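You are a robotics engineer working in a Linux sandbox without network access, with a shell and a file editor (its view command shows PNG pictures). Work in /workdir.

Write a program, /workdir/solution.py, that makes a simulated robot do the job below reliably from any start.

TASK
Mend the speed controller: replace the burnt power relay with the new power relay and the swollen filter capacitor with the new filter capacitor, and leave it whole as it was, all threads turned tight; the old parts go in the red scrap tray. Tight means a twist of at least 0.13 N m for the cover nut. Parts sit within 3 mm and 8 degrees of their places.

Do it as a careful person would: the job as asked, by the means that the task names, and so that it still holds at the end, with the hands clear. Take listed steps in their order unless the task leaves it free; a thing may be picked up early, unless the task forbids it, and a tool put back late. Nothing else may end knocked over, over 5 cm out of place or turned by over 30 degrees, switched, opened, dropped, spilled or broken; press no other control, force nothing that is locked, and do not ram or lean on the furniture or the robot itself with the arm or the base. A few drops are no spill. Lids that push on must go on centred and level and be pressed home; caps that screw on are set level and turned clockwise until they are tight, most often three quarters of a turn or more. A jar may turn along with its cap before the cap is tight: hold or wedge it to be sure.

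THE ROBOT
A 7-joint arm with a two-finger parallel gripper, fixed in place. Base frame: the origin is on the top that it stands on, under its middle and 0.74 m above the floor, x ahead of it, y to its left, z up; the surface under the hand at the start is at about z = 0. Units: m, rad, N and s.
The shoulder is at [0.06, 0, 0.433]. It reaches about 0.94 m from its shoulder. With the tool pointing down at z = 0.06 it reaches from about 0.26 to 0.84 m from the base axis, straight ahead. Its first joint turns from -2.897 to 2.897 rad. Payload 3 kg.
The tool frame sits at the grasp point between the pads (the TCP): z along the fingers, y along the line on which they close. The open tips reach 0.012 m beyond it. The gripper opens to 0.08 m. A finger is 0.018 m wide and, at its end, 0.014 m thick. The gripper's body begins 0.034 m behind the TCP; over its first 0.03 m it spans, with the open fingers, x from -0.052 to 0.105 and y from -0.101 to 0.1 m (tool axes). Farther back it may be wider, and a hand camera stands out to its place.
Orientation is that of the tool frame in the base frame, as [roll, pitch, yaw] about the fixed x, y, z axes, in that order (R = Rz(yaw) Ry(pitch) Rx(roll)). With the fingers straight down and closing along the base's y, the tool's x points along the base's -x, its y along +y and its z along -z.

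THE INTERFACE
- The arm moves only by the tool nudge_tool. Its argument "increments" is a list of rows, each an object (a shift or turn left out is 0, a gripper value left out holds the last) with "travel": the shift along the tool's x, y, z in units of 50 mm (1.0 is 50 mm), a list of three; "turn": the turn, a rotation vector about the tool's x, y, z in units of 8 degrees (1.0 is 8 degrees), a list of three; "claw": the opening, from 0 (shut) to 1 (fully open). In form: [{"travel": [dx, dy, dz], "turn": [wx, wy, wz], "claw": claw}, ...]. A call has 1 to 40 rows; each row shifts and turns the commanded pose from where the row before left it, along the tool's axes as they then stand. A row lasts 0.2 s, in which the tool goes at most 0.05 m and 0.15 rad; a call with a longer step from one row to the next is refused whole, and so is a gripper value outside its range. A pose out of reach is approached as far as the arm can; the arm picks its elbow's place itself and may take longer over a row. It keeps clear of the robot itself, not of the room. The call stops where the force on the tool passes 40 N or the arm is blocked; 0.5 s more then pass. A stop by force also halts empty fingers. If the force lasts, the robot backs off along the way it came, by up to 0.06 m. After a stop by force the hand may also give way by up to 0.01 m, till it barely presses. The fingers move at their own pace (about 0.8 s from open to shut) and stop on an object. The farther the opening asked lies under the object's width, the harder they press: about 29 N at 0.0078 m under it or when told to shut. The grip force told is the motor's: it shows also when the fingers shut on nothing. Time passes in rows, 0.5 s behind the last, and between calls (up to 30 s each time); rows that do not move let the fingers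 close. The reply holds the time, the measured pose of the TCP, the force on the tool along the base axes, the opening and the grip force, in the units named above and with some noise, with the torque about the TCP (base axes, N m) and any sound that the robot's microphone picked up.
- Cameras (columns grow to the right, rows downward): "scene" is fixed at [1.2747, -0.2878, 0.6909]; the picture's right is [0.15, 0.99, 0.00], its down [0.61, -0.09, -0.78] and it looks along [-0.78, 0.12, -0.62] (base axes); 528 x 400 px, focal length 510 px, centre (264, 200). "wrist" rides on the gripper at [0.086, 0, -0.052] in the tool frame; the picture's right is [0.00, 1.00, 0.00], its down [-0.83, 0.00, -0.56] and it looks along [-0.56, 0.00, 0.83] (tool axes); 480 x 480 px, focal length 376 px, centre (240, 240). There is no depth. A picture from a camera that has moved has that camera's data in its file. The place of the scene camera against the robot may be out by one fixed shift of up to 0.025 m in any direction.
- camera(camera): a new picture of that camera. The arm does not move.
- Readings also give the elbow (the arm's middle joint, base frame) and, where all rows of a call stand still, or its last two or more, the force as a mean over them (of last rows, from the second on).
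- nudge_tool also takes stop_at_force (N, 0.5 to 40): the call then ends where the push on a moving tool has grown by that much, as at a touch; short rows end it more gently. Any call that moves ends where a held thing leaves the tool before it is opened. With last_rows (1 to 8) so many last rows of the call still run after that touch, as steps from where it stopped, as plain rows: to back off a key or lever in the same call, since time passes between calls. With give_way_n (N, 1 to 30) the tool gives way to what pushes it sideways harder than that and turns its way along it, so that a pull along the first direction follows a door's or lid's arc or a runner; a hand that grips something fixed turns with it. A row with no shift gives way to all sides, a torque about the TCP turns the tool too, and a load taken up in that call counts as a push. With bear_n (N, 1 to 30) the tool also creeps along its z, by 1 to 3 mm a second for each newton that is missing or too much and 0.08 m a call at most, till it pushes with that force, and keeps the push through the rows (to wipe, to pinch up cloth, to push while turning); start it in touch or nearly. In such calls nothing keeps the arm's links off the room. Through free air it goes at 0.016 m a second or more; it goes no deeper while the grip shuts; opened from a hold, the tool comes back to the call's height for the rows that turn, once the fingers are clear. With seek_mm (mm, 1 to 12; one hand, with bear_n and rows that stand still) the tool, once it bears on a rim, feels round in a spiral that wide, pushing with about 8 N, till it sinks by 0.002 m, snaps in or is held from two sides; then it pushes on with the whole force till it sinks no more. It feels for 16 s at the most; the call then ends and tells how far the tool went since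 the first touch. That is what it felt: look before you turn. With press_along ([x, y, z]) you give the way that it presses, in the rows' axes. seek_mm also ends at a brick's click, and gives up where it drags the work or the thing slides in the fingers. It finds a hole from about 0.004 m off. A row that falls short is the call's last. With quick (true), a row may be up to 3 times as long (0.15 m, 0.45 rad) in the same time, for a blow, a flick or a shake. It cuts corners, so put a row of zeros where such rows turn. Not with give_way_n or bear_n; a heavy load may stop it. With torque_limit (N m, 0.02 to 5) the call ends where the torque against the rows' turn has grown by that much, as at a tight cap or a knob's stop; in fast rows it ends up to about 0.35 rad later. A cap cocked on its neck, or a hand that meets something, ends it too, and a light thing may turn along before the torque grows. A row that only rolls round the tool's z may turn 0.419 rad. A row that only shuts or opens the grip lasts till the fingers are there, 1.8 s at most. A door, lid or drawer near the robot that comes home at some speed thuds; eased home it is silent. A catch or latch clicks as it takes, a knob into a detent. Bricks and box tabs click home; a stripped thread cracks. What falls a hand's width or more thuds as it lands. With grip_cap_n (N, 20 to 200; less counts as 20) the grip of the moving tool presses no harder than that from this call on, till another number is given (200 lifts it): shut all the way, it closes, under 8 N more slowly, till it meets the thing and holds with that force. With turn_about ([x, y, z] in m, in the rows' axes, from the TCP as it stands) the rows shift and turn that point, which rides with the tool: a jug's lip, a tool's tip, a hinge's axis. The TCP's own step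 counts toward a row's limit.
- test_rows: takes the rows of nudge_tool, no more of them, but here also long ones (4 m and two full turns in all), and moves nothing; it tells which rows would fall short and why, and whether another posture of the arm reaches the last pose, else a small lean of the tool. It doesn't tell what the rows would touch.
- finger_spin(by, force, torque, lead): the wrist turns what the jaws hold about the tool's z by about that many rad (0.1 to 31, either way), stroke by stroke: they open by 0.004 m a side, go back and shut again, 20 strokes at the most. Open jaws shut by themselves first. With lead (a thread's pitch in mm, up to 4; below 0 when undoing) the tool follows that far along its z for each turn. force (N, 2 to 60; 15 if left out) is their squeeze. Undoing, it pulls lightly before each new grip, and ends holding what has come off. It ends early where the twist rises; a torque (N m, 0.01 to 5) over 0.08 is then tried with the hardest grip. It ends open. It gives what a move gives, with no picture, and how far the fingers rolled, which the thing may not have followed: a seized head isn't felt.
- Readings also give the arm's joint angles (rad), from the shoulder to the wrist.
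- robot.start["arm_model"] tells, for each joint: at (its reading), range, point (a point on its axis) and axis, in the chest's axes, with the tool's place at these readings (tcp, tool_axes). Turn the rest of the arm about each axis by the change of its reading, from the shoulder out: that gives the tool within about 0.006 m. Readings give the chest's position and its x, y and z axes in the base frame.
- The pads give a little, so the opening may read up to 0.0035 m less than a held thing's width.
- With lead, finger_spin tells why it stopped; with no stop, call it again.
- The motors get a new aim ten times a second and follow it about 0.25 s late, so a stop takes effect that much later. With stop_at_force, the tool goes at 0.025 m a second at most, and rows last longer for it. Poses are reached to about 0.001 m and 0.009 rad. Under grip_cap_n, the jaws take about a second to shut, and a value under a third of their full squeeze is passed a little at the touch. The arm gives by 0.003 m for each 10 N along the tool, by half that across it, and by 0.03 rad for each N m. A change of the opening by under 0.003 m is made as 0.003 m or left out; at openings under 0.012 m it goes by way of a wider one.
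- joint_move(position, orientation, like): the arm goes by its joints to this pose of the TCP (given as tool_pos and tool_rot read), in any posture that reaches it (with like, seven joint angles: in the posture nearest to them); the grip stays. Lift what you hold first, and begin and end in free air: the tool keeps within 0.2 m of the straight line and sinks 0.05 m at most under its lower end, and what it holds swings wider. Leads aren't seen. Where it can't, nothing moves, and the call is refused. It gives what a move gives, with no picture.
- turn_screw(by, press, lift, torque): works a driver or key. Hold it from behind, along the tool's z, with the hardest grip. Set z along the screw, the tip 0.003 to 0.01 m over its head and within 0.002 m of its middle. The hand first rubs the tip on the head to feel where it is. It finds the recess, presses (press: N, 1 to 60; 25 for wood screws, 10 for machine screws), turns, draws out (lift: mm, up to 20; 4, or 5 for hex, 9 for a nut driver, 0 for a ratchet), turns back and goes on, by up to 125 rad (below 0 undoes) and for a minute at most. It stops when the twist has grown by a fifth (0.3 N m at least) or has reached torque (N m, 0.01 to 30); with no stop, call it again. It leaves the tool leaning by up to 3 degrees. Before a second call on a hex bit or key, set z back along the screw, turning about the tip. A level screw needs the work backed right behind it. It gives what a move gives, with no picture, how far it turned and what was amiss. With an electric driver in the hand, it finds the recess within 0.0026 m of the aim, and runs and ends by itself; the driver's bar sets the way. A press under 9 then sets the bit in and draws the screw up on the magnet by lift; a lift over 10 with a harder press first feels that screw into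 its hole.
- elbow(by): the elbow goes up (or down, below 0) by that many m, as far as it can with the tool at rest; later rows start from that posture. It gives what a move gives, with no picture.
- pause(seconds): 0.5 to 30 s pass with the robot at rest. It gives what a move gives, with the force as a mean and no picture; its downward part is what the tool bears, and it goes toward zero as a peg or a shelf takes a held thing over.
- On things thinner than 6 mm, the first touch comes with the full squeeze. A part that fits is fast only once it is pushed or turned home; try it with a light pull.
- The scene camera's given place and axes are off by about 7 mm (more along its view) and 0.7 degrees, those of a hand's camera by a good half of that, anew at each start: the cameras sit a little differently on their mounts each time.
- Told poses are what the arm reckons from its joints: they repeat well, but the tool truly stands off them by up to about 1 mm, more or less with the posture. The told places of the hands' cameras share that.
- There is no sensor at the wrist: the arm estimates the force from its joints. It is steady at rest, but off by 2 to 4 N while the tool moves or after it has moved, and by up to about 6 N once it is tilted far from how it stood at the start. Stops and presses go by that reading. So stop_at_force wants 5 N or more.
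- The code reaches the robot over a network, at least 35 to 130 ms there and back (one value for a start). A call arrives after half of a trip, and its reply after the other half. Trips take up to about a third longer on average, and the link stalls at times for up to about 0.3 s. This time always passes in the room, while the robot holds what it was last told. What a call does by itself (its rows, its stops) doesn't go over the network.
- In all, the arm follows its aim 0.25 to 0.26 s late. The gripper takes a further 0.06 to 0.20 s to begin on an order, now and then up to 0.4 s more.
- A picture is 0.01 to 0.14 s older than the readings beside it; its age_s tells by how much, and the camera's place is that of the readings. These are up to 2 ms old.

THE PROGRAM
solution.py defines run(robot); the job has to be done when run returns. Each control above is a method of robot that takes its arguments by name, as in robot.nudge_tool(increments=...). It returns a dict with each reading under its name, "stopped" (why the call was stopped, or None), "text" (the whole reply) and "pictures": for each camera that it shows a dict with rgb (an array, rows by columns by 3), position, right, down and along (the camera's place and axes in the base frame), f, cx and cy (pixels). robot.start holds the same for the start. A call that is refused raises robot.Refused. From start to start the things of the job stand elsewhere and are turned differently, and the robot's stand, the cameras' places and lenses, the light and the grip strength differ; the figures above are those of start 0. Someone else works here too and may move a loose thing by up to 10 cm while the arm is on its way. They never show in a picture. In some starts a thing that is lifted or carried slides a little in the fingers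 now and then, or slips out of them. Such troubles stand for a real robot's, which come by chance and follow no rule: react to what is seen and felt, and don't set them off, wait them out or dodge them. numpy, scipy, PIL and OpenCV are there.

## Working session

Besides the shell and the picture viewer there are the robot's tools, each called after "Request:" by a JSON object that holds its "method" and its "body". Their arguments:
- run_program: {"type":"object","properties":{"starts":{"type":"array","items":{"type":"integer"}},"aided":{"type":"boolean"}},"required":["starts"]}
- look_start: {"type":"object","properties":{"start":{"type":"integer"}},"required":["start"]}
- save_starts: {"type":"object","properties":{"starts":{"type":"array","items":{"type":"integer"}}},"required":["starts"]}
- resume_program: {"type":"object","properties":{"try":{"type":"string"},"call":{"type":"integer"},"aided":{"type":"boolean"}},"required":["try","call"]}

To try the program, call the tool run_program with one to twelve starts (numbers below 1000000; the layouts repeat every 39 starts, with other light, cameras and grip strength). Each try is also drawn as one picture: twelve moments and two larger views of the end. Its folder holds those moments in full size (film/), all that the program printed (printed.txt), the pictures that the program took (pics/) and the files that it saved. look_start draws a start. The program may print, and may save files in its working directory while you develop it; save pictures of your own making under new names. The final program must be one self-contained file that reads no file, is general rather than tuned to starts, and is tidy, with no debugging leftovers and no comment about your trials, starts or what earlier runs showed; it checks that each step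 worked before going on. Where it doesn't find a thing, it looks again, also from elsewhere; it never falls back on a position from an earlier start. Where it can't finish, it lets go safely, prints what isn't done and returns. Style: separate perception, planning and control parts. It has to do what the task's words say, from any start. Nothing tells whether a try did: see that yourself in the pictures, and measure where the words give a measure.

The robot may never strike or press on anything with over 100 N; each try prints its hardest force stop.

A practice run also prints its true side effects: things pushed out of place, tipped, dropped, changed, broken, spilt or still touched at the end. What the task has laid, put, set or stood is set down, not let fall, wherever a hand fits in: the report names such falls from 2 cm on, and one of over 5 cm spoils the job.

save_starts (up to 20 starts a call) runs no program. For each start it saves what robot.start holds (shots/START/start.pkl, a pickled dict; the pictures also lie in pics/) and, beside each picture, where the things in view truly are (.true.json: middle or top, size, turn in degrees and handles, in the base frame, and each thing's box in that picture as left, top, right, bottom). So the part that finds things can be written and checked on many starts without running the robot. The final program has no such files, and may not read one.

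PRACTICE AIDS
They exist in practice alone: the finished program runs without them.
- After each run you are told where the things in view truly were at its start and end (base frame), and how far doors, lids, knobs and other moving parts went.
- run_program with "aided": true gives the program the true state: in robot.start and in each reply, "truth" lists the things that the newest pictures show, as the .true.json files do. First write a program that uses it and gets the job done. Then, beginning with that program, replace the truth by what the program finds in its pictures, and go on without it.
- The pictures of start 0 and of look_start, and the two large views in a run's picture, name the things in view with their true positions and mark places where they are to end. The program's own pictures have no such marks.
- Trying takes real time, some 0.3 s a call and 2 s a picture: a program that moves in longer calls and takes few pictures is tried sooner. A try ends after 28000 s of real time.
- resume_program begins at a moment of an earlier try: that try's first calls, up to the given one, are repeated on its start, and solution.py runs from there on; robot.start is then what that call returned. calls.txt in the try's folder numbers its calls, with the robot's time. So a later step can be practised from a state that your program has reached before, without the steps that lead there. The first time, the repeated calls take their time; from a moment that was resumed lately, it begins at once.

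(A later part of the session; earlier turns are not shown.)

View /workdir/runs/039_start1015/film.png

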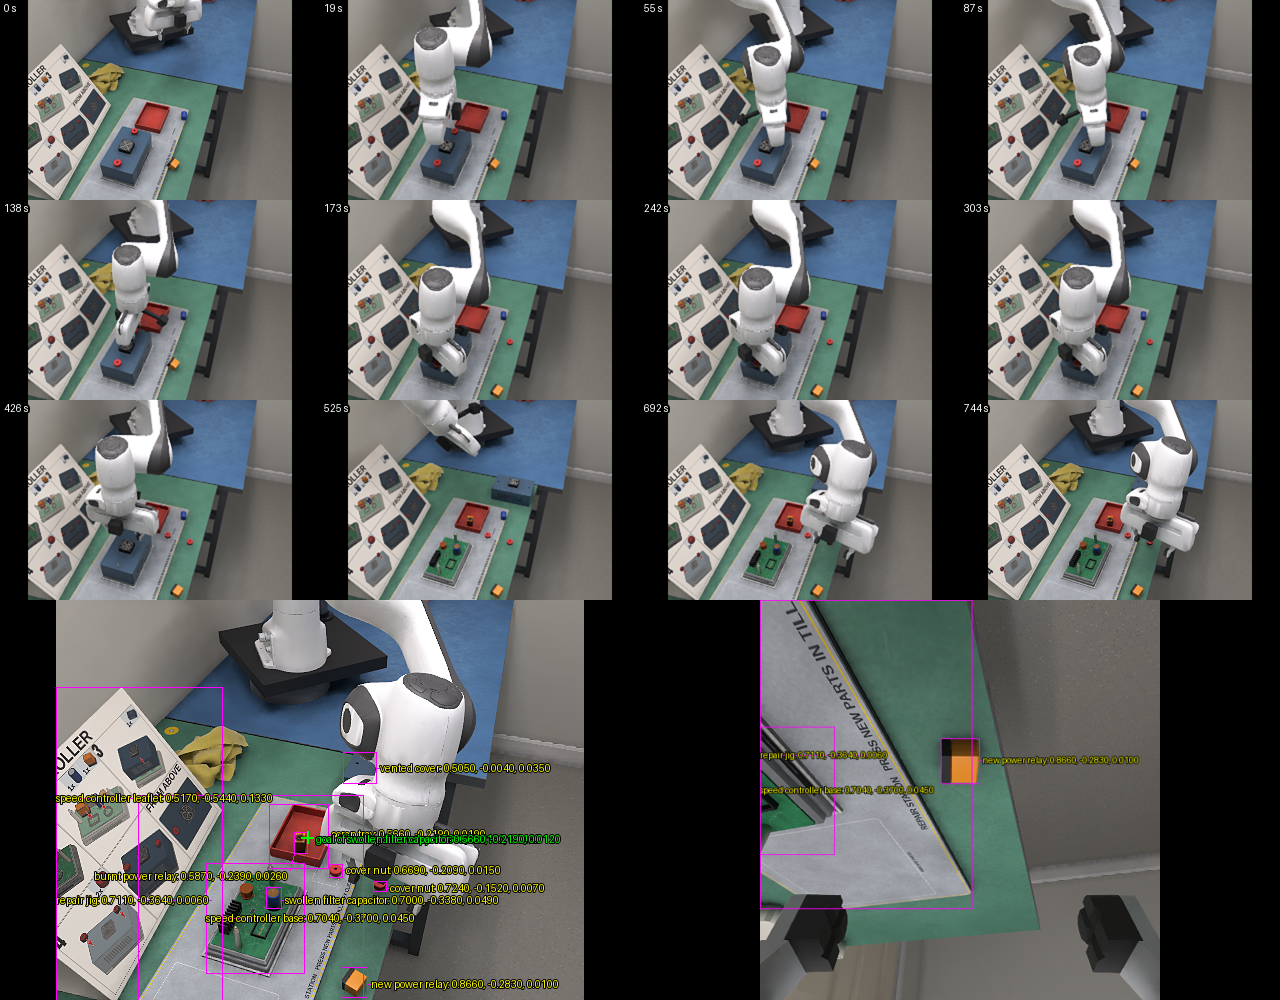

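View /workdir/runs/039_start1022/film.png

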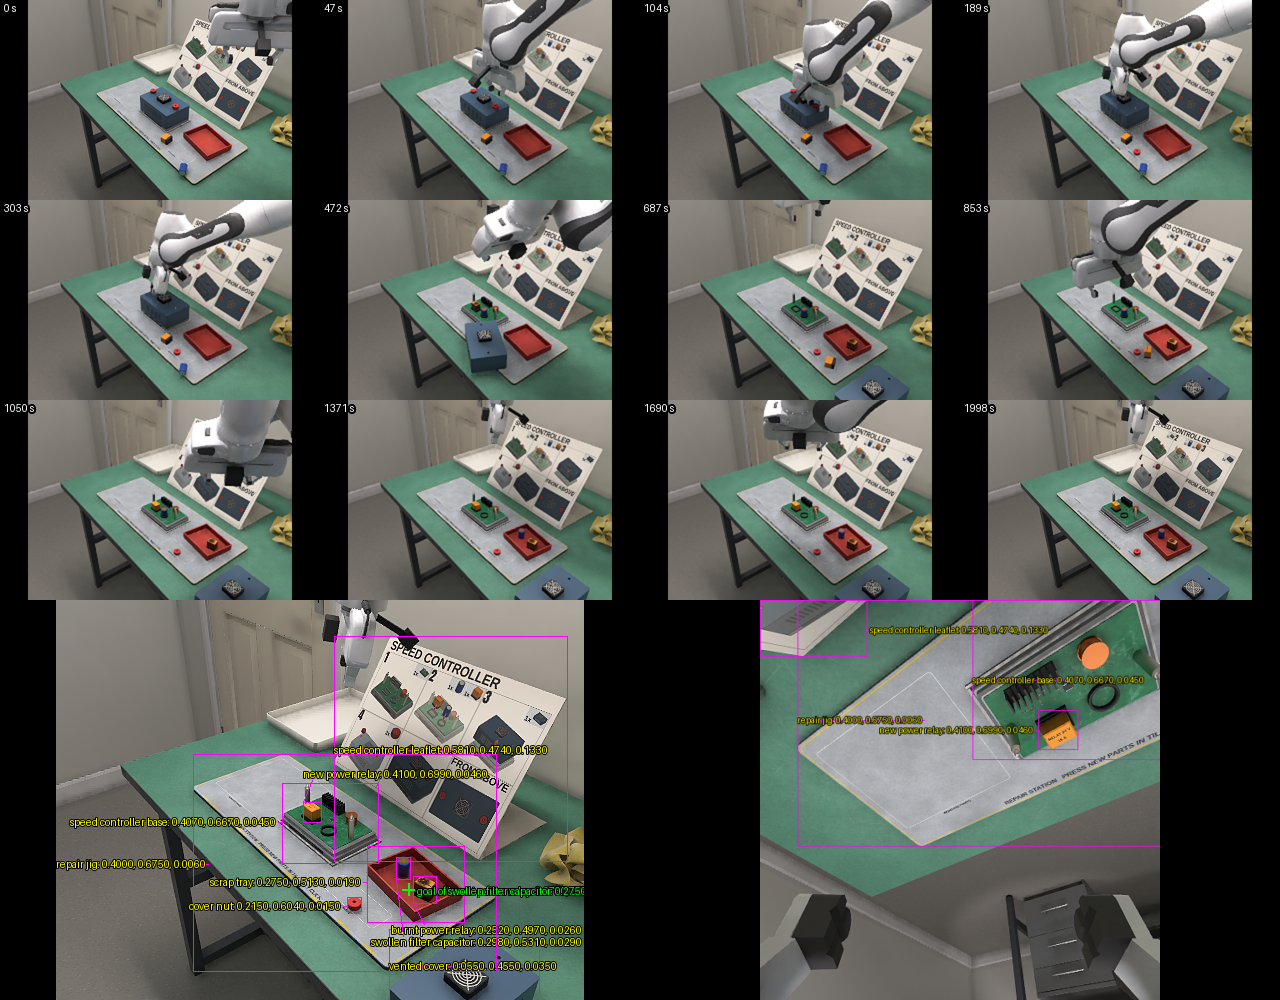

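```bash
cd /workdir && ls src dev && cat dev/mk.sh && wc -l src/*
```

```text
dev:
__pycache__
boardsheet.py
collect.py
data.py
e.py
e1.py
e10.py
e11.py
e12.py
e13.py
e14.py
e15.py
e2.py
e3.py
e4.py
e5.py
e6.py
e7.py
e8.py
e9.py
ed.py
endsheet.py
exp1.py
hand.py
ins.py
ins2.py
ins3.py
lg.sh
lib.py
list.py
mk.sh
mont.py
nutyaw.py
overview.py
plansim.py
reach.py
rect.py
sb.sh
slides.py
sol.py
sol_old.py
t1.py
t10.py
t11.py
t12.py
t13.py
t14.py
t15.py
t16.py
t17.py
t18.py
t19.py
t2.py
t20.py
t21.py
t3.py
t30.py
t31.py
t32.py
t33.py
t34.py
t35.py
t36.py
t4.py
t40.py
t41.py
t42.py
t43.py
t44.py
t45.py
t46.py
t47.py
t5.py
t6.py
t7.py
t8.py
t9.py
trace.py

src:
00_head.py
10_things.py
20_see.py
22_find.py
30_kin.py
32_plan.py
34_grasp.py
40_arm.py
42_scout.py
44_skills.py
50_job.py
#!/bin/bash
# mk.sh [tail]: build dev/sol.py (pure) and solution.py (pure + tail)
cd /workdir; cat src/[0-9]*.py > dev/sol.py; cat dev/sol.py $1 > solution.py; python3 -m pyflakes dev/sol.py 2>/dev/null | head
   125 src/00_head.py
   329 src/10_things.py
   349 src/20_see.py
   166 src/22_find.py
   123 src/30_kin.py
   128 src/32_plan.py
   339 src/34_grasp.py
   162 src/40_arm.py
   186 src/42_scout.py
   339 src/44_skills.py
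   117 src/50_job.py
  2363 total
```

```bash
cd /workdir && cat src/00_head.py | sed -n 1,125p; sed -n 155,329p src/10_things.py
```

```text
"""Mend the speed controller: open it, swap the relay and the capacitor, close it again.

The file has five parts: geometry, the models of the things, perception, planning and control,
followed by the job itself. Poses are 4 x 4 matrices in the base frame unless said otherwise.
The bench frame lies on the table under the middle of the controller, with x along the
controller towards the scrap tray's end of the jig and y towards the leaflet.
"""
import itertools

import cv2
import numpy as np
from scipy.optimize import least_squares
from scipy.spatial.transform import Rotation


class Setback(Exception):
    """A step did not work out; it may be tried again."""


# ------------------------------------------------------------------------------------------------
# Geometry
# ------------------------------------------------------------------------------------------------

X, Y, Z = np.eye(3)
DEG = np.pi / 180


def frame(position=(0, 0, 0), rotation=np.eye(3)):
    pose = np.eye(4)
    pose[:3, :3], pose[:3, 3] = rotation, position
    return pose


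def turn(vector):
    """The rotation matrix of a rotation vector."""
    return Rotation.from_rotvec(vector).as_matrix()


def turn_vector(rotation):
    return Rotation.from_matrix(rotation).as_rotvec()


def level(position, yaw=0.0):
    """An upright pose."""
    return frame(position, turn(yaw * Z))


def yaw_of(pose):
    return np.arctan2(pose[1, 0], pose[0, 0])


def inverse(pose):
    return frame(-pose[:3, :3].T @ pose[:3, 3], pose[:3, :3].T)


def carry(pose, points):
    return np.asarray(points, float) @ pose[:3, :3].T + pose[:3, 3]


def shifted(pose, offset):
    return frame(pose[:3, 3] + offset, pose[:3, :3])


def nudged(pose, step):
    """The pose shifted by step[:3] and turned about its own origin by step[3:]."""
    return frame(pose[:3, 3] + step[:3], turn(step[3:]) @ pose[:3, :3])


def gap(pose, other):
    """The distance and the angle between two poses."""
    return (np.linalg.norm(pose[:3, 3] - other[:3, 3]),
            np.linalg.norm(turn_vector(pose[:3, :3].T @ other[:3, :3])))


def unit(vector):
    return vector / np.linalg.norm(vector, axis=-1, keepdims=True)


def least_turn(start, end):
    """The smallest rotation that takes one unit vector to another."""
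    axis = np.cross(start, end)
    sine = np.linalg.norm(axis)
    return turn(axis / max(sine, 1e-12) * np.arctan2(sine, start @ end))


def hand_axes(heading, tilt=0.0):
    """Tool axes with the fingers down. The camera looks along the heading; a tilt lifts it."""
    return turn(heading * Z) @ np.diag([-1.0, 1.0, -1.0]) @ turn(tilt * Y)


class Block:
    """A box in space, given by its corners in the axes of a pose."""

    def __init__(self, pose, low, high, colour=None):
        low, high = np.array(low, float), np.array(high, float)
        self.pose = pose @ frame((low + high) / 2)
        self.half = (high - low) / 2
        self.colour = colour
        self.top = self.pose[2, 3] + np.abs(self.pose[2, :3]) @ self.half

    def distance(self, points):
        """How far the points lie outside of the box (below 0 inside)."""
        beyond = np.abs((points - self.pose[:3, 3]) @ self.pose[:3, :3]) - self.half
        outside = np.sqrt((np.maximum(beyond, 0) ** 2).sum(axis=-1))
        return outside + np.minimum(beyond.max(axis=-1), 0)

    def edge_points(self):
        corners = np.array(list(itertools.product((-1, 1), repeat=3))) * self.half
        ends = [(a, b) for a, b in itertools.combinations(corners, 2) if (a != b).sum() == 1]
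        return carry(self.pose, np.vstack([np.linspace(a, b, 8) for a, b in ends]))

    def may_hide(self, eye, point):
        """False if one face of the box has both the eye and the point on its outer side."""
        eye, point = carry(inverse(self.pose), [eye, point])
        return not ((np.minimum(eye, point) > self.half) | (np.maximum(eye, point) < -self.half)).any()

    def hides(self, eye, points):
        """Whether the box stands between the eye and each point."""
        start = (eye - self.pose[:3, 3]) @ self.pose[:3, :3]
        way = (points - eye) @ self.pose[:3, :3] + 1e-12
        near, far = (-self.half - start) / way, (self.half - start) / way
        enter, leave = np.minimum(near, far).max(axis=-1), np.maximum(near, far).min(axis=-1)
        return (enter < leave) & (enter < 1) & (leave > 0)




class Thing:
    """One thing on the bench: its pose (None while it is lost), or how it lies in the hand."""

    def __init__(self, name, kind, fitted=False):
        self.name, self.kind, self.fitted = name, kind, fitted
        self.pose = self.in_hand = None
        self.last_axes = np.eye(3)
        self.has_fallen = False

    def lose(self):
        self.last_axes, self.pose, self.in_hand, self.fitted = self.pose[:3, :3], None, None, False

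    def find(self, pose):
        """Note a new sighting. The cover looks the same from both ends, so it counts as turned least."""
        if pose is not None:
            before = self.last_axes if self.pose is None else self.pose[:3, :3]
            reverse = self.kind is COVER and pose[:3, 0] @ before[:, 0] < 0
            self.pose = pose @ level((0, 0, 0), np.pi * reverse)

    @property
    def place(self):
        return self.pose[:3, 3]

    @property
    def upright(self):
        return self.pose[2, 2] > 0.9

    def blocks(self):
        pose, half, colour = self.pose, self.kind.half, self.kind.colour
        x, y, z = half
        if self.kind is COVER:
            return [Block(pose, -half, half, colour),
                    Block(pose, (-FAN_HALF, -FAN_HALF, z), (FAN_HALF, FAN_HALF, z + FAN_HEIGHT))]
        if self.kind is TRAY:
            walls = [Block(side, low, half, colour) for side in (pose, pose @ level((0, 0, 0), np.pi))
                     for low in ((x - TRAY_WALL, -y, -z), (-x, y - TRAY_WALL, -z))]
            return walls + [Block(pose, -half, (x, y, TRAY_WALL - z), colour)]
        return [Block(pose, -half, half, colour)]


class World:
    """What is known of the bench."""

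    def __init__(self):
        self.bench = None
        self.leaflet = None
        self.chart, self.bare_table = None, None
        self.felt = []  # blocks round places where the hand has met something since the last survey
        self.cover = Thing("cover", COVER, fitted=True)
        self.nuts = [Thing(name, NUT, fitted=True) for name in ("first nut", "second nut")]
        self.old_relay = Thing("burnt relay", RELAY, fitted=True)
        self.old_capacitor = Thing("swollen capacitor", SWOLLEN_CAPACITOR, fitted=True)
        self.new_relay = Thing("new relay", RELAY)
        self.new_capacitor = Thing("new capacitor", CAPACITOR)
        self.tray = Thing("scrap tray", TRAY)
        self.things = [self.cover, self.tray, *self.nuts, self.new_relay, self.new_capacitor,
                       self.old_relay, self.old_capacitor]
        self.old_one = {self.new_relay: self.old_relay, self.new_capacitor: self.old_capacitor}

    def set_bench(self, bench):
        """Place the controller, and with it all that is fitted to it."""
        for thing in self.things:
            if thing.fitted and thing.pose is not None:
                thing.pose = bench @ inverse(self.bench) @ thing.pose
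        self.bench = bench

    def assume_closed(self, bench):
        """Place the controller as it is before the repair."""
        self.bench = bench
        self.cover.pose = bench @ frame((0, 0, COVER_SEAT))
        for nut, x in zip(self.nuts, (STUD_X, -STUD_X)):
            nut.pose = bench @ frame((x, 0, NUT_SEAT))
        for part, place in ((self.old_relay, RELAY_PLACE), (self.old_capacitor, CAPACITOR_PLACE)):
            part.pose = bench @ frame((*place, BOARD_TOP + part.kind.half[2]))

    def ground(self):
        """The table and the jig."""
        table = Block(np.eye(4), (-2, -2, -1), (2, 2, 0))
        return [table] if self.bench is None else [table, Block(self.bench, JIG_LOW, JIG_HIGH)]

    def ground_height(self, points):
        local = carry(inverse(self.bench), points)[..., :2]
        return JIG_TOP * ((local > JIG_LOW[:2]) & (local < JIG_HIGH[:2])).all(axis=-1)

    def floor_under(self, point, thing):
        """The height of what the thing would lie on at that place."""
        def over(pose, half):
            return pose is not None and (np.abs(carry(inverse(pose), point)) < half)[:2].all()

        if thing.kind not in (COVER, TRAY):
            if self.cover.in_hand is None and over(self.cover.pose, COVER.half):
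                return self.cover.pose[2, 3] + COVER_HALF_HEIGHT
            if over(self.tray.pose, TRAY.half):
                return self.tray.pose[2, 3] - TRAY.half[2] + TRAY_WALL
            if over(self.bench, BOARD.half):
                return BOARD_TOP
        return float(self.ground_height(point))

    def floors_near(self, point, thing):
        """The heights on which the thing may lie at about that place; by the jig's edge there are two."""
        floor = self.floor_under(point, thing)
        around = self.ground_height(point + np.c_[circle(0.012, 4), np.zeros(4)])
        return sorted({floor, *around}) if floor <= JIG_TOP else [floor]

    def floor_of(self, pose, thing):
        """Of those heights, the one that is nearest to the thing's underside at that pose."""
        underside = pose[2, 3] - thing.kind.extent(pose)
        return min(self.floors_near(pose[:3, 3], thing), key=lambda floor: abs(floor - underside))

    def may_be_covered(self, thing):
        """Whether the loose cover may have come to lie over a thing."""
        cover = self.cover
        if thing is cover or cover not in self.loose():
            return False
        return cover.pose is None or cover.blocks()[0].distance(thing.place + 0.01 * Z) < 0.012

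    def on_controller(self, thing):
        return (np.abs(carry(inverse(self.bench), thing.place)) < COVER.half + 0.012)[:2].all()

    def on_stud(self, nut):
        x, y, z = carry(inverse(self.bench), nut.place)
        return nut.upright and np.hypot(abs(x) - STUD_X, y) < 0.005 and z > NUT_SEAT - 0.004

    def free_stud(self):
        """The tip of a stud that has no nut on it."""
        tips = [self.bench @ frame((x, 0, STUD_TOP)) for x in (STUD_X, -STUD_X)]
        return next(tip for tip in tips if not any(nut.fitted and gap(nut.pose, tip)[0] < 0.02 for nut in self.nuts))

    def in_tray(self, pose):
        if pose is None or self.tray.pose is None:
            return False
        return (np.abs(carry(inverse(self.tray.pose), pose[:3, 3])) < TRAY.half + [-0.01, -0.01, 0.005]).all()

    def controller(self):
        """The controller without its cover, its nuts and the parts that plug in."""
        pieces = [((-0.083, -0.055, 0), (0.083, 0.055, 0.02)), ((-0.078, -0.05, 0), (0.078, 0.05, BOARD_TOP)),
                  ((-0.053, 0.019, 0), (0.003, 0.041, 0.058)), ((0.017, 0.015, 0), (0.043, 0.041, 0.056), "orange")]
        for (x, y), half, top in ((RELAY_PLACE, RELAY_SOCKET.half, SOCKET_TOP), ((STUD_X, 0), (0.005, 0.005), STUD_TOP),
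                                  (CAPACITOR_PLACE, CAPACITOR_SOCKET.half, SOCKET_TOP),
                                  ((-STUD_X, 0), (0.005, 0.005), STUD_TOP)):
            pieces.append(((x - half[0], y - half[1], 0), (x + half[0], y + half[1], top)))
        return [Block(self.bench, *piece) for piece in pieces]

    def surroundings(self):
        """The robot's own stand with its blue top, the leaflet and the clutter at the back of the bench."""
        blocks = [Block(np.eye(4), (-0.21, -0.13, 0), (0.16, 0.26, 0.1)),
                  Block(np.eye(4), (-0.12, -0.08, 0), (0.14, 0.08, 0.42)),
                  Block(np.eye(4), (-0.19, 0.15, 0), (-0.08, 0.26, 0.9))]
        if self.bench is None:
            return blocks + [Block(np.eye(4), (0.2, -1, 0), (1.2, 1, 0.27))]
        blocks += [Block(self.bench, (-0.5, 0.19, 0), (0.48, 0.5, 0.06)),
                   Block(self.bench, (0.49, -0.3, -0.01), (0.58, 0.36, -0.002), "blue")]
        if self.leaflet is None:
            unsure = self.bench @ frame((0, 0.09, 0), turn(-LEAFLET_LEAN * X))
            return blocks + [Block(unsure, (-0.33, 0, 0), (0.33, 0.2, LEAFLET_LENGTH), "any")]
        side = LEAFLET_WIDTH / 2 + 0.04
        return blocks + [Block(self.leaflet, (-side, -0.004, 0), (side, 0.15, LEAFLET_LENGTH + 0.005), "any")]

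    def obstacles(self, but=()):
        """All that stands on the ground, but for these things and what is in the hand."""
        blocks = self.surroundings() + self.felt + ([] if self.bench is None else self.controller())
        for thing in self.things:
            if thing.pose is not None and thing.in_hand is None and thing not in but:
                blocks += thing.blocks()
        return blocks

    def loose(self):
        return [thing for thing in self.things if not thing.fitted and thing.in_hand is None]

    def held(self):
        return next((thing for thing in self.things if thing.in_hand is not None), None)
```

```bash
cd /workdir && cat src/30_kin.py src/32_plan.py
```

```text
# ------------------------------------------------------------------------------------------------
# Planning
# ------------------------------------------------------------------------------------------------

class Kinematics:
    """The arm's joints, for many postures at once."""

    LIMIT_MARGIN = 0.08
    STRAIGHTEST_ELBOW = 0.72

    def __init__(self, start):
        model = start["arm_model"]
        chest = frame(start["chest position"], np.array(start["chest axes"]).T)
        self.rest = np.array(model["at"])
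        self.low, self.high = np.array(model["range"]).T + np.array([[1], [-1]]) * self.LIMIT_MARGIN
        self.low[3] = self.STRAIGHTEST_ELBOW
        self.points = carry(chest, model["point"])
        self.axes = unit(np.array(model["axis"]) @ chest[:3, :3].T)
        self.tool = chest @ frame(model["tcp"], turn(turn_vector(np.array(model["tool_axes"]).T)))
        self.cross = np.array([np.cross(np.eye(3), axis) for axis in self.axes])

    def forward(self, postures):
        """The tool poses, and a point on each joint's axis and its direction."""
        count = len(postures)
        change = (postures - self.rest)[:, :, None, None]
        turns = np.eye(3) + np.sin(change) * self.cross + (1 - np.cos(change)) * (self.cross @ self.cross)
        rotation, offset = np.tile(np.eye(3), (count, 1, 1)), np.zeros((count, 3))
        points, axes = np.zeros((2, count, 7, 3))
        for joint in range(7):
            points[:, joint] = rotation @ self.points[joint] + offset
            axes[:, joint] = rotation @ self.axes[joint]
            rotation = rotation @ turns[:, joint]
            offset = points[:, joint] - rotation @ self.points[joint]
        poses = np.tile(np.eye(4), (count, 1, 1))
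        poses[:, :3, :3] = rotation @ self.tool[:3, :3]
        poses[:, :3, 3] = rotation @ self.tool[:3, 3] + offset
        return poses, points, axes

    def solve(self, poses, seed=None):
        """Postures with the elbow up for these tool poses, and whether each one gets there."""
        poses = np.asarray(poses)
        postures = self._guess(poses) if seed is None else np.broadcast_to(seed, (len(poses), 7))
        for sweep in range(36):
            postures = np.clip(postures, self.low, self.high)
            reached, points, axes = self.forward(postures)
            twist = Rotation.from_matrix(poses[:, :3, :3] @ reached[:, :3, :3].transpose(0, 2, 1))
            error = np.hstack([poses[:, :3, 3] - reached[:, :3, 3], 0.3 * twist.as_rotvec()])
            lever = np.cross(axes, reached[:, None, :3, 3] - points)
            transposed = np.concatenate([lever, 0.3 * axes], axis=2)
            jacobian = transposed.transpose(0, 2, 1)
            wish = np.maximum(0, self.low + 0.25 - postures) - np.maximum(0, postures - self.high + 0.25)
            wish[:, 3] = 0
            wish[:, 2] -= 0.4 * postures[:, 2]
            wish *= sweep < 26
            left = error[:, :, None] - jacobian @ wish[:, :, None]
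            step = wish + (transposed @ np.linalg.solve(jacobian @ transposed + 1e-4 * np.eye(6), left))[..., 0]
            postures = postures + step / np.maximum(1, np.abs(step).max(axis=1, keepdims=True) / 0.4)
        postures = np.clip(postures, self.low, self.high)
        return postures, (np.linalg.norm(error, axis=1) < 4e-4) & (np.abs(postures[:, 2]) < 0.8)

    def _guess(self, poses):
        bearing = np.arctan2(poses[:, 1, 3], poses[:, 0, 3] - self.points[0, 0])
        heading = np.arctan2(-poses[:, 0, 1], poses[:, 1, 1])
        middle = (self.low[6] + self.high[6]) / 2
        postures = np.tile([0, 0.7, 0, 1.8, 0, 0.7, 0], (len(poses), 1))
        postures[:, 0] = bearing
        postures[:, 6] = (bearing - heading - middle + np.pi) % (2 * np.pi) - np.pi + middle
        return postures

    def strain(self, postures):
        """How awkward the postures are: 0 well inside all limits, about 1 at one or with the wrist straight."""
        room = np.c_[np.minimum(postures - self.low, self.high - postures), np.abs(postures[:, 5])]
        return (np.maximum(0, 1 - room / 0.35) ** 2).sum(axis=1) + 0.3 * np.abs(postures[:, 2])


def skin(near, far, spacing):
    """Points on the walls and ends of a prism between two four-cornered faces."""
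    near, far = np.array(near, float), np.array(far, float)
    counts = [2 + int(np.linalg.norm(edge) / spacing) for edge in
              (near[1] - near[0], near[3] - near[0], far[0] - near[0])]
    a, b, c = (part.reshape(-1, 1) for part in np.meshgrid(*(np.linspace(0, 1, n) for n in counts)))
    ends = [(1 - b) * ((1 - a) * face[0] + a * face[1]) + b * ((1 - a) * face[3] + a * face[2])
            for face in (near, far)]
    return ((1 - c) * ends[0] + c * ends[1])[((a % 1 == 0) | (b % 1 == 0) | (c % 1 == 0))[:, 0]]


def slab(z, x_range, y_range):
    (x0, x1), (y0, y1) = x_range, y_range
    return [(x0, y0, z), (x1, y0, z), (x1, y1, z), (x0, y1, z)]


CAMERA_CORNERS = [(0.094, -0.049), (0.106, -0.067), (0.087, -0.081), (0.074, -0.062)]
HAND_BODY = np.vstack([
    skin(slab(-0.034, (-0.02, 0.02), (-0.1, 0.1)), slab(-0.06, (-0.025, 0.025), (-0.101, 0.101)), 0.009),
    skin(slab(-0.075, (-0.028, 0.028), (-0.1, 0.1)), slab(-0.105, (-0.032, 0.032), (-0.1, 0.1)), 0.02),
    skin(slab(-0.044, (-0.052, -0.029), (-0.016, 0.016)), slab(-0.08, (-0.052, -0.029), (-0.016, 0.016)), 0.01),
    skin([(x, -0.013, z) for x, z in CAMERA_CORNERS], [(x, 0.013, z) for x, z in CAMERA_CORNERS], 0.009),
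    skin(slab(-0.07, (0.07, 0.08), (-0.008, 0.008)), slab(-0.095, (0.03, 0.04), (-0.008, 0.008)), 0.012),
    skin(slab(-0.12, (-0.04, 0.04), (-0.09, 0.04)), slab(-0.17, (-0.04, 0.04), (-0.09, 0.04)), 0.025),
])


def finger_points(opening):
    """Points on both fingers in the tool frame."""
    inner = opening / 2
    finger = skin(slab(0.012, (-0.009, 0.009), (inner, inner + 0.014)),
                  slab(-0.034, (-0.011, 0.011), (inner, inner + 0.026)), 0.008)
    return np.vstack([finger, finger * [1, -1, 1]])


def nearest(points, blocks, sight=0.03):
    """For each set of points, the least distance to any block, up to the range of sight."""
    least = np.full(points.shape[:-1], sight)
    for block in blocks:
        low = points[..., 2] < block.top + sight
        least[low] = np.minimum(least[low], block.distance(points[low]))
    return least.min(axis=-1)


def carry_each(poses, points):
    return points @ poses[:, :3, :3].transpose(0, 2, 1) + poses[:, None, :3, 3]


class Planner:
    """Chooses poses of the hand that the arm reaches and that keep clear of all things."""

    def __init__(self, kinematics, world):
        self.kinematics, self.world = kinematics, world

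    def arm_room(self, postures, blocks):
        """The clearance of the wrist and the forearm, taken as a chain of balls."""
        poses, joints, axes = self.kinematics.forward(postures)
        flange = poses[:, :3, 3] - 0.21 * poses[:, :3, 2]
        balls = [(flange, 0.065), (flange - 0.045 * poses[:, :3, 2], 0.055), (joints[:, 4], 0.075)]
        balls += [(joints[:, 4] + side * axes[:, 5], 0.064) for side in (-0.04, 0.06)]
        balls += [(joints[:, 4] + share * (joints[:, 3] - joints[:, 4]), 0.11) for share in (0.2, 0.45)]
        return np.min([nearest(middle[:, None], blocks, radius + 0.03) - radius for middle, radius in balls], axis=0)

    def room(self, poses, postures, opening, but=()):
        """The clearance of the hand and the arm in each pose.

        The finger tips may come close to the ground; they only have to stay above it.
        """
        ground, blocks = self.world.ground(), self.world.obstacles(but)
        fingers = carry_each(poses, finger_points(opening))
        return np.min([nearest(carry_each(poses, HAND_BODY), ground + blocks),
                       nearest(fingers, blocks) + 0.002,
                       np.where(nearest(fingers, ground) > 0.001, 0.03, -1),
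                       self.arm_room(postures, ground + blocks)], axis=0)

    def rate(self, poses, opening, but=(), least=0.004, hover=0.0):
        """A cost for each pose, endless where the hand cannot be, and the postures."""
        poses = np.asarray(poses)
        postures, good = self.kinematics.solve(poses)
        if hover and good.any():
            above = poses[good]
            above[:, 2, 3] += hover
            good[good] = self.kinematics.solve(above, postures[good])[1]
        cost = np.full(len(poses), np.inf)
        if good.any():
            room = self.room(poses[good], postures[good], opening, but)
            tight = np.maximum(0, 1 - (room - least) / 0.016) ** 2
            cost[good] = np.where(room >= least, 2 * tight + self.kinematics.strain(postures[good]), np.inf)
        return cost, postures

    def viewpoint(self, target, distance, posture, mount, tilts, unlike=(), along=(0, 0, -1)):
        """A pose of the hand from which its camera sees the target well, or None.

        The target shows a little above the middle of the picture. Directions of view near
        `along` are preferred, and those near the ones in `unlike` are avoided.
        """
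        sight = unit(mount[:3, 2] - 0.1 * mount[:3, 1])
        poses, costs = [], []
        for heading, tilt, reach in itertools.product(np.arange(0, 360, 20), tilts, (1, 1.25, 1.6)):
            axes = hand_axes(heading * DEG, tilt * DEG)
            way = axes @ sight
            poses.append(frame(target - reach * distance * way - axes @ mount[:3, 3], axes))
            alike = sum(max(0, 1 - np.arccos(min(1, way @ other)) / (40 * DEG)) for other in unlike)
            costs.append(3 * (reach - 1) + 8 * alike + 3 * (1 - way @ along))
        poses = np.array(poses)
        cost, postures = self.rate(poses, 0.08, least=0.02)
        cost += costs + 0.4 * np.abs(postures - posture).max(axis=1)
        around = target + 0.012 * np.array([X, -X, Y, -Y])
        blocks = [block for block in self.world.obstacles() if block.distance(target) > 0.012]
        for index in np.nonzero(np.isfinite(cost))[0]:
            eye = carry(poses[index], mount[:3, 3])
            cost[index] += 5 * np.any([block.hides(eye, around) for block in blocks], axis=0).mean()
        return poses[np.argmin(cost)] if np.isfinite(cost.min()) else None

    def views_from_above(self, height, x=0.0):
        """Upright poses over the controller that differ by quarter turns of the last joint alone."""
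        place = carry(self.world.bench, (x, 0, height))
        bearing = np.arctan2(place[1], place[0] - self.kinematics.points[1, 0])
        poses = [frame(place, hand_axes(bearing - roll)) for roll in (-3.1, -1.55, 0, 1.55)]
        return [pose for pose, cost in zip(poses, self.rate(poses, 0.08)[0]) if np.isfinite(cost)]

    def sweep(self, start, end):
        """The postures through which the joints run from start to end."""
        return np.linspace(start, end, 6 + int(np.abs(end - start).max() / 0.05))

    def sweep_room(self, start, end, opening):
        """The clearance of the hand and its load all along a run of the joints; a deep dip counts as a tight spot."""
        postures = self.sweep(start, end)
        poses = self.kinematics.forward(postures)[0]
        dip = poses[[0, -1], 2, 3].min() - poses[:, 2, 3]
        room = np.minimum(self.room(poses, postures, opening), np.maximum(0.004, 0.052 - dip))
        load = self.world.held()
        if load:
            x, y, z = load.kind.half
            points = carry(load.in_hand, skin(slab(-z, (-x, x), (-y, y)), slab(z, (-x, x), (-y, y)), 0.01))
            room = np.minimum(room, nearest(carry_each(poses, points), self.world.ground() + self.world.obstacles()))
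        return room

    def chains(self, start, end):
        """Ways between two stations, each a pose and a posture: straight, then by ever higher ones."""
        yield [start, end]
        lower = min(start[0][2, 3], end[0][2, 3])
        halfway = (start[1] + end[1]) / 2
        middle = self.kinematics.forward(halfway[None])[0][0]
        upright = frame(middle[:3, 3], least_turn(middle[:3, 2], -Z) @ middle[:3, :3])
        raised = [[], [], []]
        for height in lower + np.array([0.025, 0.05, 0.075, 0.1, 0.14, 0.19, 0.25, 0.32]):
            poses = [shifted(pose, (height - pose[2, 3]) * Z) for pose in (start[0], upright, end[0])]
            postures, good = self.kinematics.solve(poses, [start[1], halfway, end[1]])
            good &= height > np.array([start[0][2, 3], 0, end[0][2, 3]]) + 0.005
            raised = [[(poses[index], postures[index])] if good[index] else raised[index] for index in range(3)]
            yield [start, *raised[0], *raised[2], end]
            if height > lower + 0.06:
                yield [start, *raised[0], *raised[1], *raised[2], end]

    def route(self, posture, goal, opening):
        """The stations by which the joints take the hand to the goal, as low as is safe."""
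        (end,), (good,) = self.kinematics.solve([goal])
        if not good:
            raise Setback("a pose is out of reach")
        best, chosen = -np.inf, None
        for chain in self.chains((self.kinematics.forward(posture[None])[0][0], posture), (goal, end)):
            rooms = [self.sweep_room(a[1], b[1], opening) for a, b in zip(chain, chain[1:])]
            wanted = np.full(len(rooms), 0.012)
            wanted[0] = min(wanted[0], rooms[0][0] - 0.002)
            wanted[-1] = min(wanted[-1], rooms[-1][-1] - 0.002)
            least = np.array([room.min() for room in rooms])
            if (least >= wanted).all():
                return chain[1:]
            if (least >= np.minimum(wanted, 0.003)).all() and (least - wanted).min() > best:
                best, chosen = (least - wanted).min(), chain[1:]
        if chosen is None:
            raise Setback("there is no free way for the arm")
        return chosen
```

```bash
cd /workdir && cat src/34_grasp.py
```

```text
PAD = 0.0065  # how far beyond the TCP the used part of the pads has its middle
HOVER = 0.06
GRIP_PLAYS, RELEASE_PLAY = (0.016, 0.01), 0.008
SMALL_TILTS, ALL_TILTS = (0, -8, 8, -16, -24), (0, -6, 6, -12, 12, -18, 18, -24, 24, -32, 32, 40, 48)
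QUARTER_TURN_TILTS = (-36, -30, -24, 44, 50, 56)


def tip_drop(axes, up=Z):
    """How far the finger tips reach below the middle of the pads."""
    return (0.012 - PAD) * abs(up @ axes[:, 2]) + 0.009 * abs(up @ axes[:, 0])


def hand_on(point, axes):
    """The tool pose with the middle of the pads at that point."""
    return frame(point - PAD * axes[:, 2], axes)


def closing_ways(kind, pose):
    """The directions near the level along which the jaws can close on a thing, with its width."""
    axes = pose[:3, :3].T
    if kind is COVER:
        ways = [(axes[1], 2 * FAN_HALF)]
    elif not kind.is_round:
        ways = list(zip(axes, 2 * kind.half))
    elif abs(pose[2, 2]) > 0.7:
        ways = [(turn(step * 20 * DEG * axes[2]) @ axes[0], 2 * kind.half[0]) for step in range(9)]
    else:
        ways = [(unit(np.cross(axes[2], Z)), 2 * kind.half[0]), (axes[2], 2 * kind.half[2])]
    return [(sign * way, width) for way, width in ways for sign in (1, -1) if abs(way[2]) < 0.72]


class Grasp:
    """A way to hold a thing, and its own direction that is to point up when it is let go.

    The jaws may stand askew to its faces; they then need a span that is more than its width.
    """

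    def __init__(self, in_hand, width, up, cost=0.0, askew=0.0, span=None):
        self.in_hand, self.width, self.up, self.cost = in_hand, width, up, cost
        self.askew, self.span = askew, span or width
        self.opening = None

    def tool(self, pose):
        """The tool pose for a pose of the thing."""
        return pose @ inverse(self.in_hand)


def grasps_on(kind, pose, tilts, quarter_turn=False, awkward=False):
    """Grasps on a thing at that pose: to carry it as it lies, or to turn its top a quarter turn upward.

    Awkward ones, for tight spots, may be askew, higher up and to one side.
    """
    up = pose[:3, :3] @ kind.up(pose)
    askews = (0, 14, -14, 28, -28) if awkward and not (kind.is_round and abs(pose[2, 2]) > 0.7) else (0,)
    raises, sides = ((0, 0.004, 0.008), (0, 0.005, -0.005)) if awkward else ((0,), (0,))
    grasps, lean_cost = [], 0 if quarter_turn else 1 / 3 if kind is COVER else 1 / 12
    for (closing, width), tilt in itertools.product(closing_ways(kind, pose), tilts):
        down = unit(closing * (up @ closing) - up)
        axes = np.c_[np.cross(closing, down), closing, down] @ turn(tilt * DEG * Y)
        ups = [up]
        if quarter_turn:
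            ups.append(unit(down * (axes[:, 2] @ down) - axes[:, 2]))
            if (ups[1] - up) @ pose[:3, 2] < 0.5:
                continue
        point = pose[:3, 3].copy()
        for way in ups:
            half = kind.extent(pose, way)
            wanted = half + FAN_HEIGHT / 2 if kind is COVER else 0.0 if quarter_turn else half - 0.011
            point += max(wanted, tip_drop(axes, way) + 0.0022 - half) * way
        for askew, extra, side in itertools.product(askews, raises, sides):
            if extra == 0 or (point - pose[:3, 3]) @ up + extra - tip_drop(axes, up) < kind.extent(pose, up) - 0.009:
                cost = lean_cost * abs(tilt) + abs(askew) / 12 + extra / 0.004 + abs(side) / 0.003
                tool = hand_on(point + extra * up + side * np.cross(closing, up), turn(askew * DEG * Z) @ axes)
                span = 2 * kind.extent(pose, tool[:3, 1]) if askew else width
                grasps.append(Grasp(inverse(tool) @ pose, width, ups[-1] @ pose[:3, :3], cost, askew * DEG, span))
    return grasps


class Strokes:
    """How the hand turns a nut: to and fro about the upright between two headings, at one tilt."""

    def __init__(self, tilt, low, high):
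        self.tilt, self.low, self.high = tilt, low, high
        self.span = high - low

    def pose(self, nut_place, heading):
        axes = hand_axes(heading, self.tilt)
        return hand_on(nut_place + (tip_drop(axes) - 0.0042) * Z, axes)

    def arc(self, pose, nut_place, angle):
        """The poses by which the hand turns from a pose about the nut's axis; above 0 undoes."""
        count = 1 + int(abs(angle) / (0.12 if self.tilt else 0.3))
        return [level(nut_place, part) @ frame(-nut_place) @ pose for part in np.linspace(0, angle, count + 1)[1:]]


class TaskPlanner(Planner):
    """Chooses how to take a thing and where to put it.

    A goal is a pose of the thing together with a cost.
    """

    def __init__(self, kinematics, world):
        super().__init__(kinematics, world)
        self.failed_grips = []

    def misgiving(self, tool):
        """A cost for gripping in a pose much like one that has failed; after two failures it is ruled out."""
        gaps = [gap(tool, other) for other in self.failed_grips]
        return (0, 4, np.inf)[min(2, sum(distance < 0.012 and angle < 0.25 for distance, angle in gaps))]

    def shuts_freely(self, thing, grasp):
        """Whether nothing else stands between the open fingers and the thing."""
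        way = (grasp.width / 2 + 0.001, grasp.opening / 2)
        points = skin(slab(0.012, (-0.009, 0.009), way), slab(-0.012, (-0.009, 0.009), way), 0.003)
        points = carry(grasp.tool(thing.pose), np.vstack([points, points * [1, -1, 1]]))
        return nearest(points, self.world.obstacles([thing])) > 0

    def rank(self, thing, grasps):
        """The grasps that the hand can make, cheapest first; each is given its opening and its whole cost."""
        ranked = []
        for span in {round(grasp.span, 3) for grasp in grasps}:
            group = [grasp for grasp in grasps if round(grasp.span, 3) == span]
            tools = [grasp.tool(thing.pose) for grasp in group]
            costs = np.array([self.rate(tools, span + play, [thing], 0.003, HOVER)[0] + 0.6 * index
                              for index, play in enumerate(GRIP_PLAYS)])
            for grasp, tool, options in zip(group, tools, costs.T):
                grasp.opening = span + GRIP_PLAYS[np.argmin(options)]
                grasp.cost += options.min() + self.misgiving(tool)
            ranked += [grasp for grasp in group if np.isfinite(grasp.cost) and self.shuts_freely(thing, grasp)]
        return sorted(ranked, key=lambda grasp: grasp.cost)

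    def goal_costs(self, thing, grasp, goals):
        """The whole cost of each goal for a grasp, endless where the grasp cannot bring the thing.

        Finger tips that stand out a little below the thing may touch down before it.
        """
        if not goals:
            return np.array([np.inf])
        poses, extras = zip(*goals)
        opening = grasp.span + RELEASE_PLAY
        tools = np.array([grasp.tool(pose) for pose in poses])
        floors = np.array([pose[2, 3] - thing.kind.extent(pose) for pose in poses])
        short = np.clip(floors + 0.0015 - carry_each(tools, finger_points(opening))[..., 2].min(axis=1), 0, 0.007)
        tools[:, 2, 3] += short
        return self.rate(tools, opening, [thing], 0.002, HOVER)[0] + extras + short / 0.002

    def least_cost(self, thing, grasp, goals):
        return self.goal_costs(thing, grasp, goals).min()

    def goal_from(self, posture, load, grasp, goals, height):
        """The best goal for the load, counting how far the way to that height over it has to climb."""
        costs = self.goal_costs(load, grasp, goals)
        best, chosen = np.inf, None
        for index in np.argsort(costs)[:20]:
            if costs[index] >= best:
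                break
            above = shifted(grasp.tool(goals[index][0]), height * Z)
            try:
                top = max(pose[2, 3] for pose, _ in self.route(posture, above, grasp.span))
            except Setback:
                continue
            cost = costs[index] + 20 * max(0.0, top - max(above[2, 3], 0.1))
            if cost < best:
                best, chosen = cost, goals[index][0]
        if chosen is None:
            raise Setback(f"the hand gets to no place for the {load.name}")
        return chosen

    def choose(self, thing, grasps, goals_for):
        """The grasp with which the thing is best taken and brought to a goal, or None."""
        best, chosen = np.inf, None
        for tried, grasp in enumerate(self.rank(thing, grasps)):
            if grasp.cost >= best or (chosen and tried >= 6):
                break
            cost = grasp.cost + self.least_cost(thing, grasp, goals_for(grasp))
            if cost < best:
                best, chosen = cost, grasp
        return chosen

    def lies_clear(self, thing):
        """Whether a thing lies apart from all others."""
        x, y, z = thing.kind.half
        points = carry(thing.pose, skin(slab(-z, (-x, x), (-y, y)), slab(z, (-x, x), (-y, y)), 0.01))
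        return nearest(points, self.world.obstacles([thing])) > 0.008

    def footing(self, outlines):
        """For sets of points round a footprint, the height of the floor; NaN unless it is flat and bare."""
        floor = self.world.ground_height(outlines)
        bare = (self.world.chart.read(self.world.bare_table, outlines) > 0.5).mean(axis=1) > 0.9
        return np.where((floor > 0).all(axis=1) | ((floor == 0).all(axis=1) & bare), floor[:, 0], np.nan)

    def crowding(self, thing, footprints, wanted):
        """A cost for how near other things stand to each footprint.

        The wanted distances are those to low things, to tall things and to the parts still to be fetched.
        """
        world = self.world
        blocks = world.obstacles([thing])
        awaited = [block for part in (world.new_relay, world.new_capacitor)
                   if part in world.loose() and part is not thing and part.pose is not None for block in part.blocks()]
        cost = 0
        for group, distance in zip((blocks, [block for block in blocks if block.top > 0.045], awaited), wanted):
            room = nearest(footprints + 0.015 * Z, group, distance)
            cost += np.where(room > 0.012, 3 * (1 - room / distance) ** 2, np.inf)
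        return cost

    def bench_places(self, thing, step):
        """Places on a grid over the bench, with a cost for the way there and for an awkward reach."""
        places = bench_chart(self.world.bench, step).points.reshape(-1, 3)
        reach = np.hypot(places[:, 0] - self.kinematics.points[1, 0], places[:, 1])
        cost = 3 * np.linalg.norm(places - thing.place, axis=1) + 15 * np.maximum(0, np.abs(reach - 0.54) - 0.14)
        return places[reach < 0.86], cost[reach < 0.86]

    def spots(self, thing, count=8):
        """Free places for a small thing, well apart from each other, each with a cost.

        The table's edge is shunned, room is left for the cover while it is still to come off,
        and a red nut is rather not carried over the red tray.
        """
        world = self.world
        places, cost = self.bench_places(thing, 0.02)
        footprints, outlines, verges = (places[:, None] + np.c_[circle(radius, 12), np.zeros(12)]
                                        for radius in (0.018, 0.025, 0.075))
        floor = self.footing(outlines)
        cost += np.where(np.isnan(floor), np.inf, floor == 0) + self.crowding(thing, footprints, (0.05, 0.1, 0.1))
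        brink = (world.ground_height(verges) == 0) & (world.chart.read(world.bare_table, verges) < 0.5)
        cost += 2 * brink.mean(axis=1)
        if world.cover.fitted and world.old_relay.fitted:
            cost += 6 * (nearest(footprints + 0.015 * Z, self.cover_berth()) < 0.025)
        if thing.kind is NUT and world.tray.pose is not None:
            ways = np.linspace(places, thing.place, 20, axis=1) * [1, 1, 0]
            cost += 2.5 * (nearest(ways + world.tray.place[2] * Z, world.tray.blocks()) < 0.02)
        spots = []
        while len(spots) < count and np.isfinite(cost.min()):
            best = np.argmin(cost)
            spots.append((places[best] + floor[best] * Z, cost[best]))
            cost[np.linalg.norm(places - places[best], axis=1) < 0.05] = np.inf
        return spots

    def tray_spots(self, thing):
        """Free places on the floor of the tray, each with a cost."""
        tray = self.world.tray
        others = self.world.obstacles(but=[thing, tray])
        spots = []
        for x, y in itertools.product((-0.03, 0.03, 0), (0, -0.014, 0.014)):
            place = carry(tray.pose, (x, y, TRAY_WALL - TRAY.half[2]))
            room = nearest((place + 0.01 * Z)[None], others, 0.04)
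            if room > 0.023:
                spots.append((place, 50 * (0.04 - room) + 30 * abs(y) + (x == 0)))
        return spots

    def cover_goals(self, cover):
        """Free places where the cover stands flat on the jig or on the table."""
        places, way = self.bench_places(cover, 0.01)
        x, y = np.meshgrid(np.linspace(-1, 1, 19), np.linspace(-1, 1, 13))
        grid = np.c_[x.ravel(), y.ravel(), np.zeros(x.size)]
        goals = []
        for yaw in yaw_of(self.world.bench) + np.array([0, 90, 20, 70, -20, -70]) * DEG:
            outline, footprint = (carry(level((0, 0, 0), yaw), grid * (COVER.half + margin)) for margin in (0.007, 0))
            floor = self.footing(places[:, None] + outline)
            flat = np.nonzero(~np.isnan(floor))[0]
            cost = way[flat] + self.crowding(cover, places[flat, None] + footprint, (0.03, 0.04, 0.12))
            for rank in range(0, min(np.isfinite(cost).sum(), 120), 6):
                best = np.argsort(cost)[rank]
                middle = places[flat[best]] + (floor[flat[best]] + COVER_HALF_HEIGHT) * Z
                goals += [(level(middle, yaw + flip), cost[best]) for flip in (0, np.pi)]
        return goals

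    def cover_berth(self):
        """A list with the room that the cover would take if it were set aside now."""
        cover = self.world.cover
        goals = self.cover_goals(cover)
        grasp = self.choose(cover, grasps_on(COVER, cover.pose, SMALL_TILTS), lambda grasp: goals)
        if grasp is None:
            return []
        return [Block(goals[np.argmin(self.goal_costs(cover, grasp, goals))][0], -COVER.half, COVER.half)]

    @staticmethod
    def goals_on(spots, kind, grasp, headings=12):
        """Goals on the spots, with the grasp's direction up, or not quite if the hand would lean far."""
        back = -grasp.in_hand[2, :3]
        lean = np.arccos(np.clip(back @ grasp.up, -1, 1))
        goals = []
        for short in (0, 7 * DEG, 13 * DEG) if lean > 30 * DEG else (0,):
            up = turn(short * unit(np.cross(grasp.up, back) + 1e-12)) @ grasp.up
            tipped = frame(rotation=least_turn(up, Z) if up[2] > -0.9 else least_turn(-up, Z) @ turn(np.pi * X))
            for (place, cost), yaw in itertools.product(spots, np.arange(headings) * 2 * np.pi / headings):
                goals.append((level(place + kind.extent(tipped) * Z, yaw) @ tipped, cost + short / (9 * DEG)))
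        return goals

    def serving(self, thing, grasps, goals_for):
        """Those grasps with which the thing could be brought to a goal, best first."""
        costs = [grasp.cost + self.least_cost(thing, grasp, goals_for(grasp)) for grasp in grasps]
        return [grasps[index] for index in np.argsort(costs) if np.isfinite(costs[index])]

    def staging_goals(self, thing, grasps):
        """Goals at which the thing, the way up it is, would lie well for one of these grasps."""
        if thing.kind is COVER:
            goals = self.cover_goals(thing)
        else:
            flat = thing.kind.resting(frame(rotation=thing.pose[:3, :3]), 0.0)
            goals = [(level(place, yaw) @ flat, cost) for place, cost in self.spots(thing, 10)
                     for yaw in np.arange(0, 360, 24) * DEG]
        if not goals or not grasps:
            return []
        following = np.min([self.rate([grasp.tool(pose) for pose, _ in goals], grasp.width + 0.03, [thing], 0.003)[0]
                            for grasp in grasps[:4]], axis=0)
        return [(pose, cost + min(more, 20)) for (pose, cost), more in zip(goals, following)]

    def strokes(self, nut, place):
        """The strokes, as upright and as long as may be, that turn a nut at that place."""
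        step = 0.1
        bearing = np.arctan2(place[1], place[0] - self.kinematics.points[1, 0])
        headings = bearing + np.arange(-22, 23) * step
        best, chosen = -np.inf, None
        for tilt in np.array([0, -8, -14, -20, -26]) * DEG:
            poses = [Strokes(tilt, 0, 0).pose(place, heading) for heading in headings]
            cost, postures = self.rate(poses, 0.034, [nut, self.world.cover], 0.001, HOVER)
            good = np.isfinite(cost) & (postures[:, 3] > self.kinematics.low[3] + 0.05)
            good[1:] &= np.abs(np.diff(postures[:, 6])) < 1
            for first, last in itertools.combinations(range(len(headings)), 2):
                if 10 <= last - first <= 36 and good[first:last + 1].all():
                    lopsided = abs(headings[first] + headings[last] - 2 * bearing)
                    worth = (last - first) * step + 6 * tilt - 0.001 * lopsided
                    if worth > best:
                        best, chosen = worth, Strokes(tilt, headings[first], headings[last])
        if chosen is None:
            raise Setback(f"the hand cannot turn the {nut.name}")
        return chosen

    def side_view(self, hover, point, opening):
        """A second pose from which to see a point: the first turned about it, or else raised."""
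        turned = [level(point, angle) @ frame(-point) @ hover for angle in (1.5, -1.5, 0.9, -0.9)]
        poses = turned + [shifted(hover, 0.05 * Z)]
        cost, postures = self.rate(poses + [hover], opening, least=0.01)
        cost = cost[:-1] + [0, 0, 1, 1, 4] + 9 * (np.abs(postures[:-1] - postures[-1]).max(axis=1) > 2)
        return poses[np.argmin(cost)] if np.isfinite(cost.min()) else hover
```

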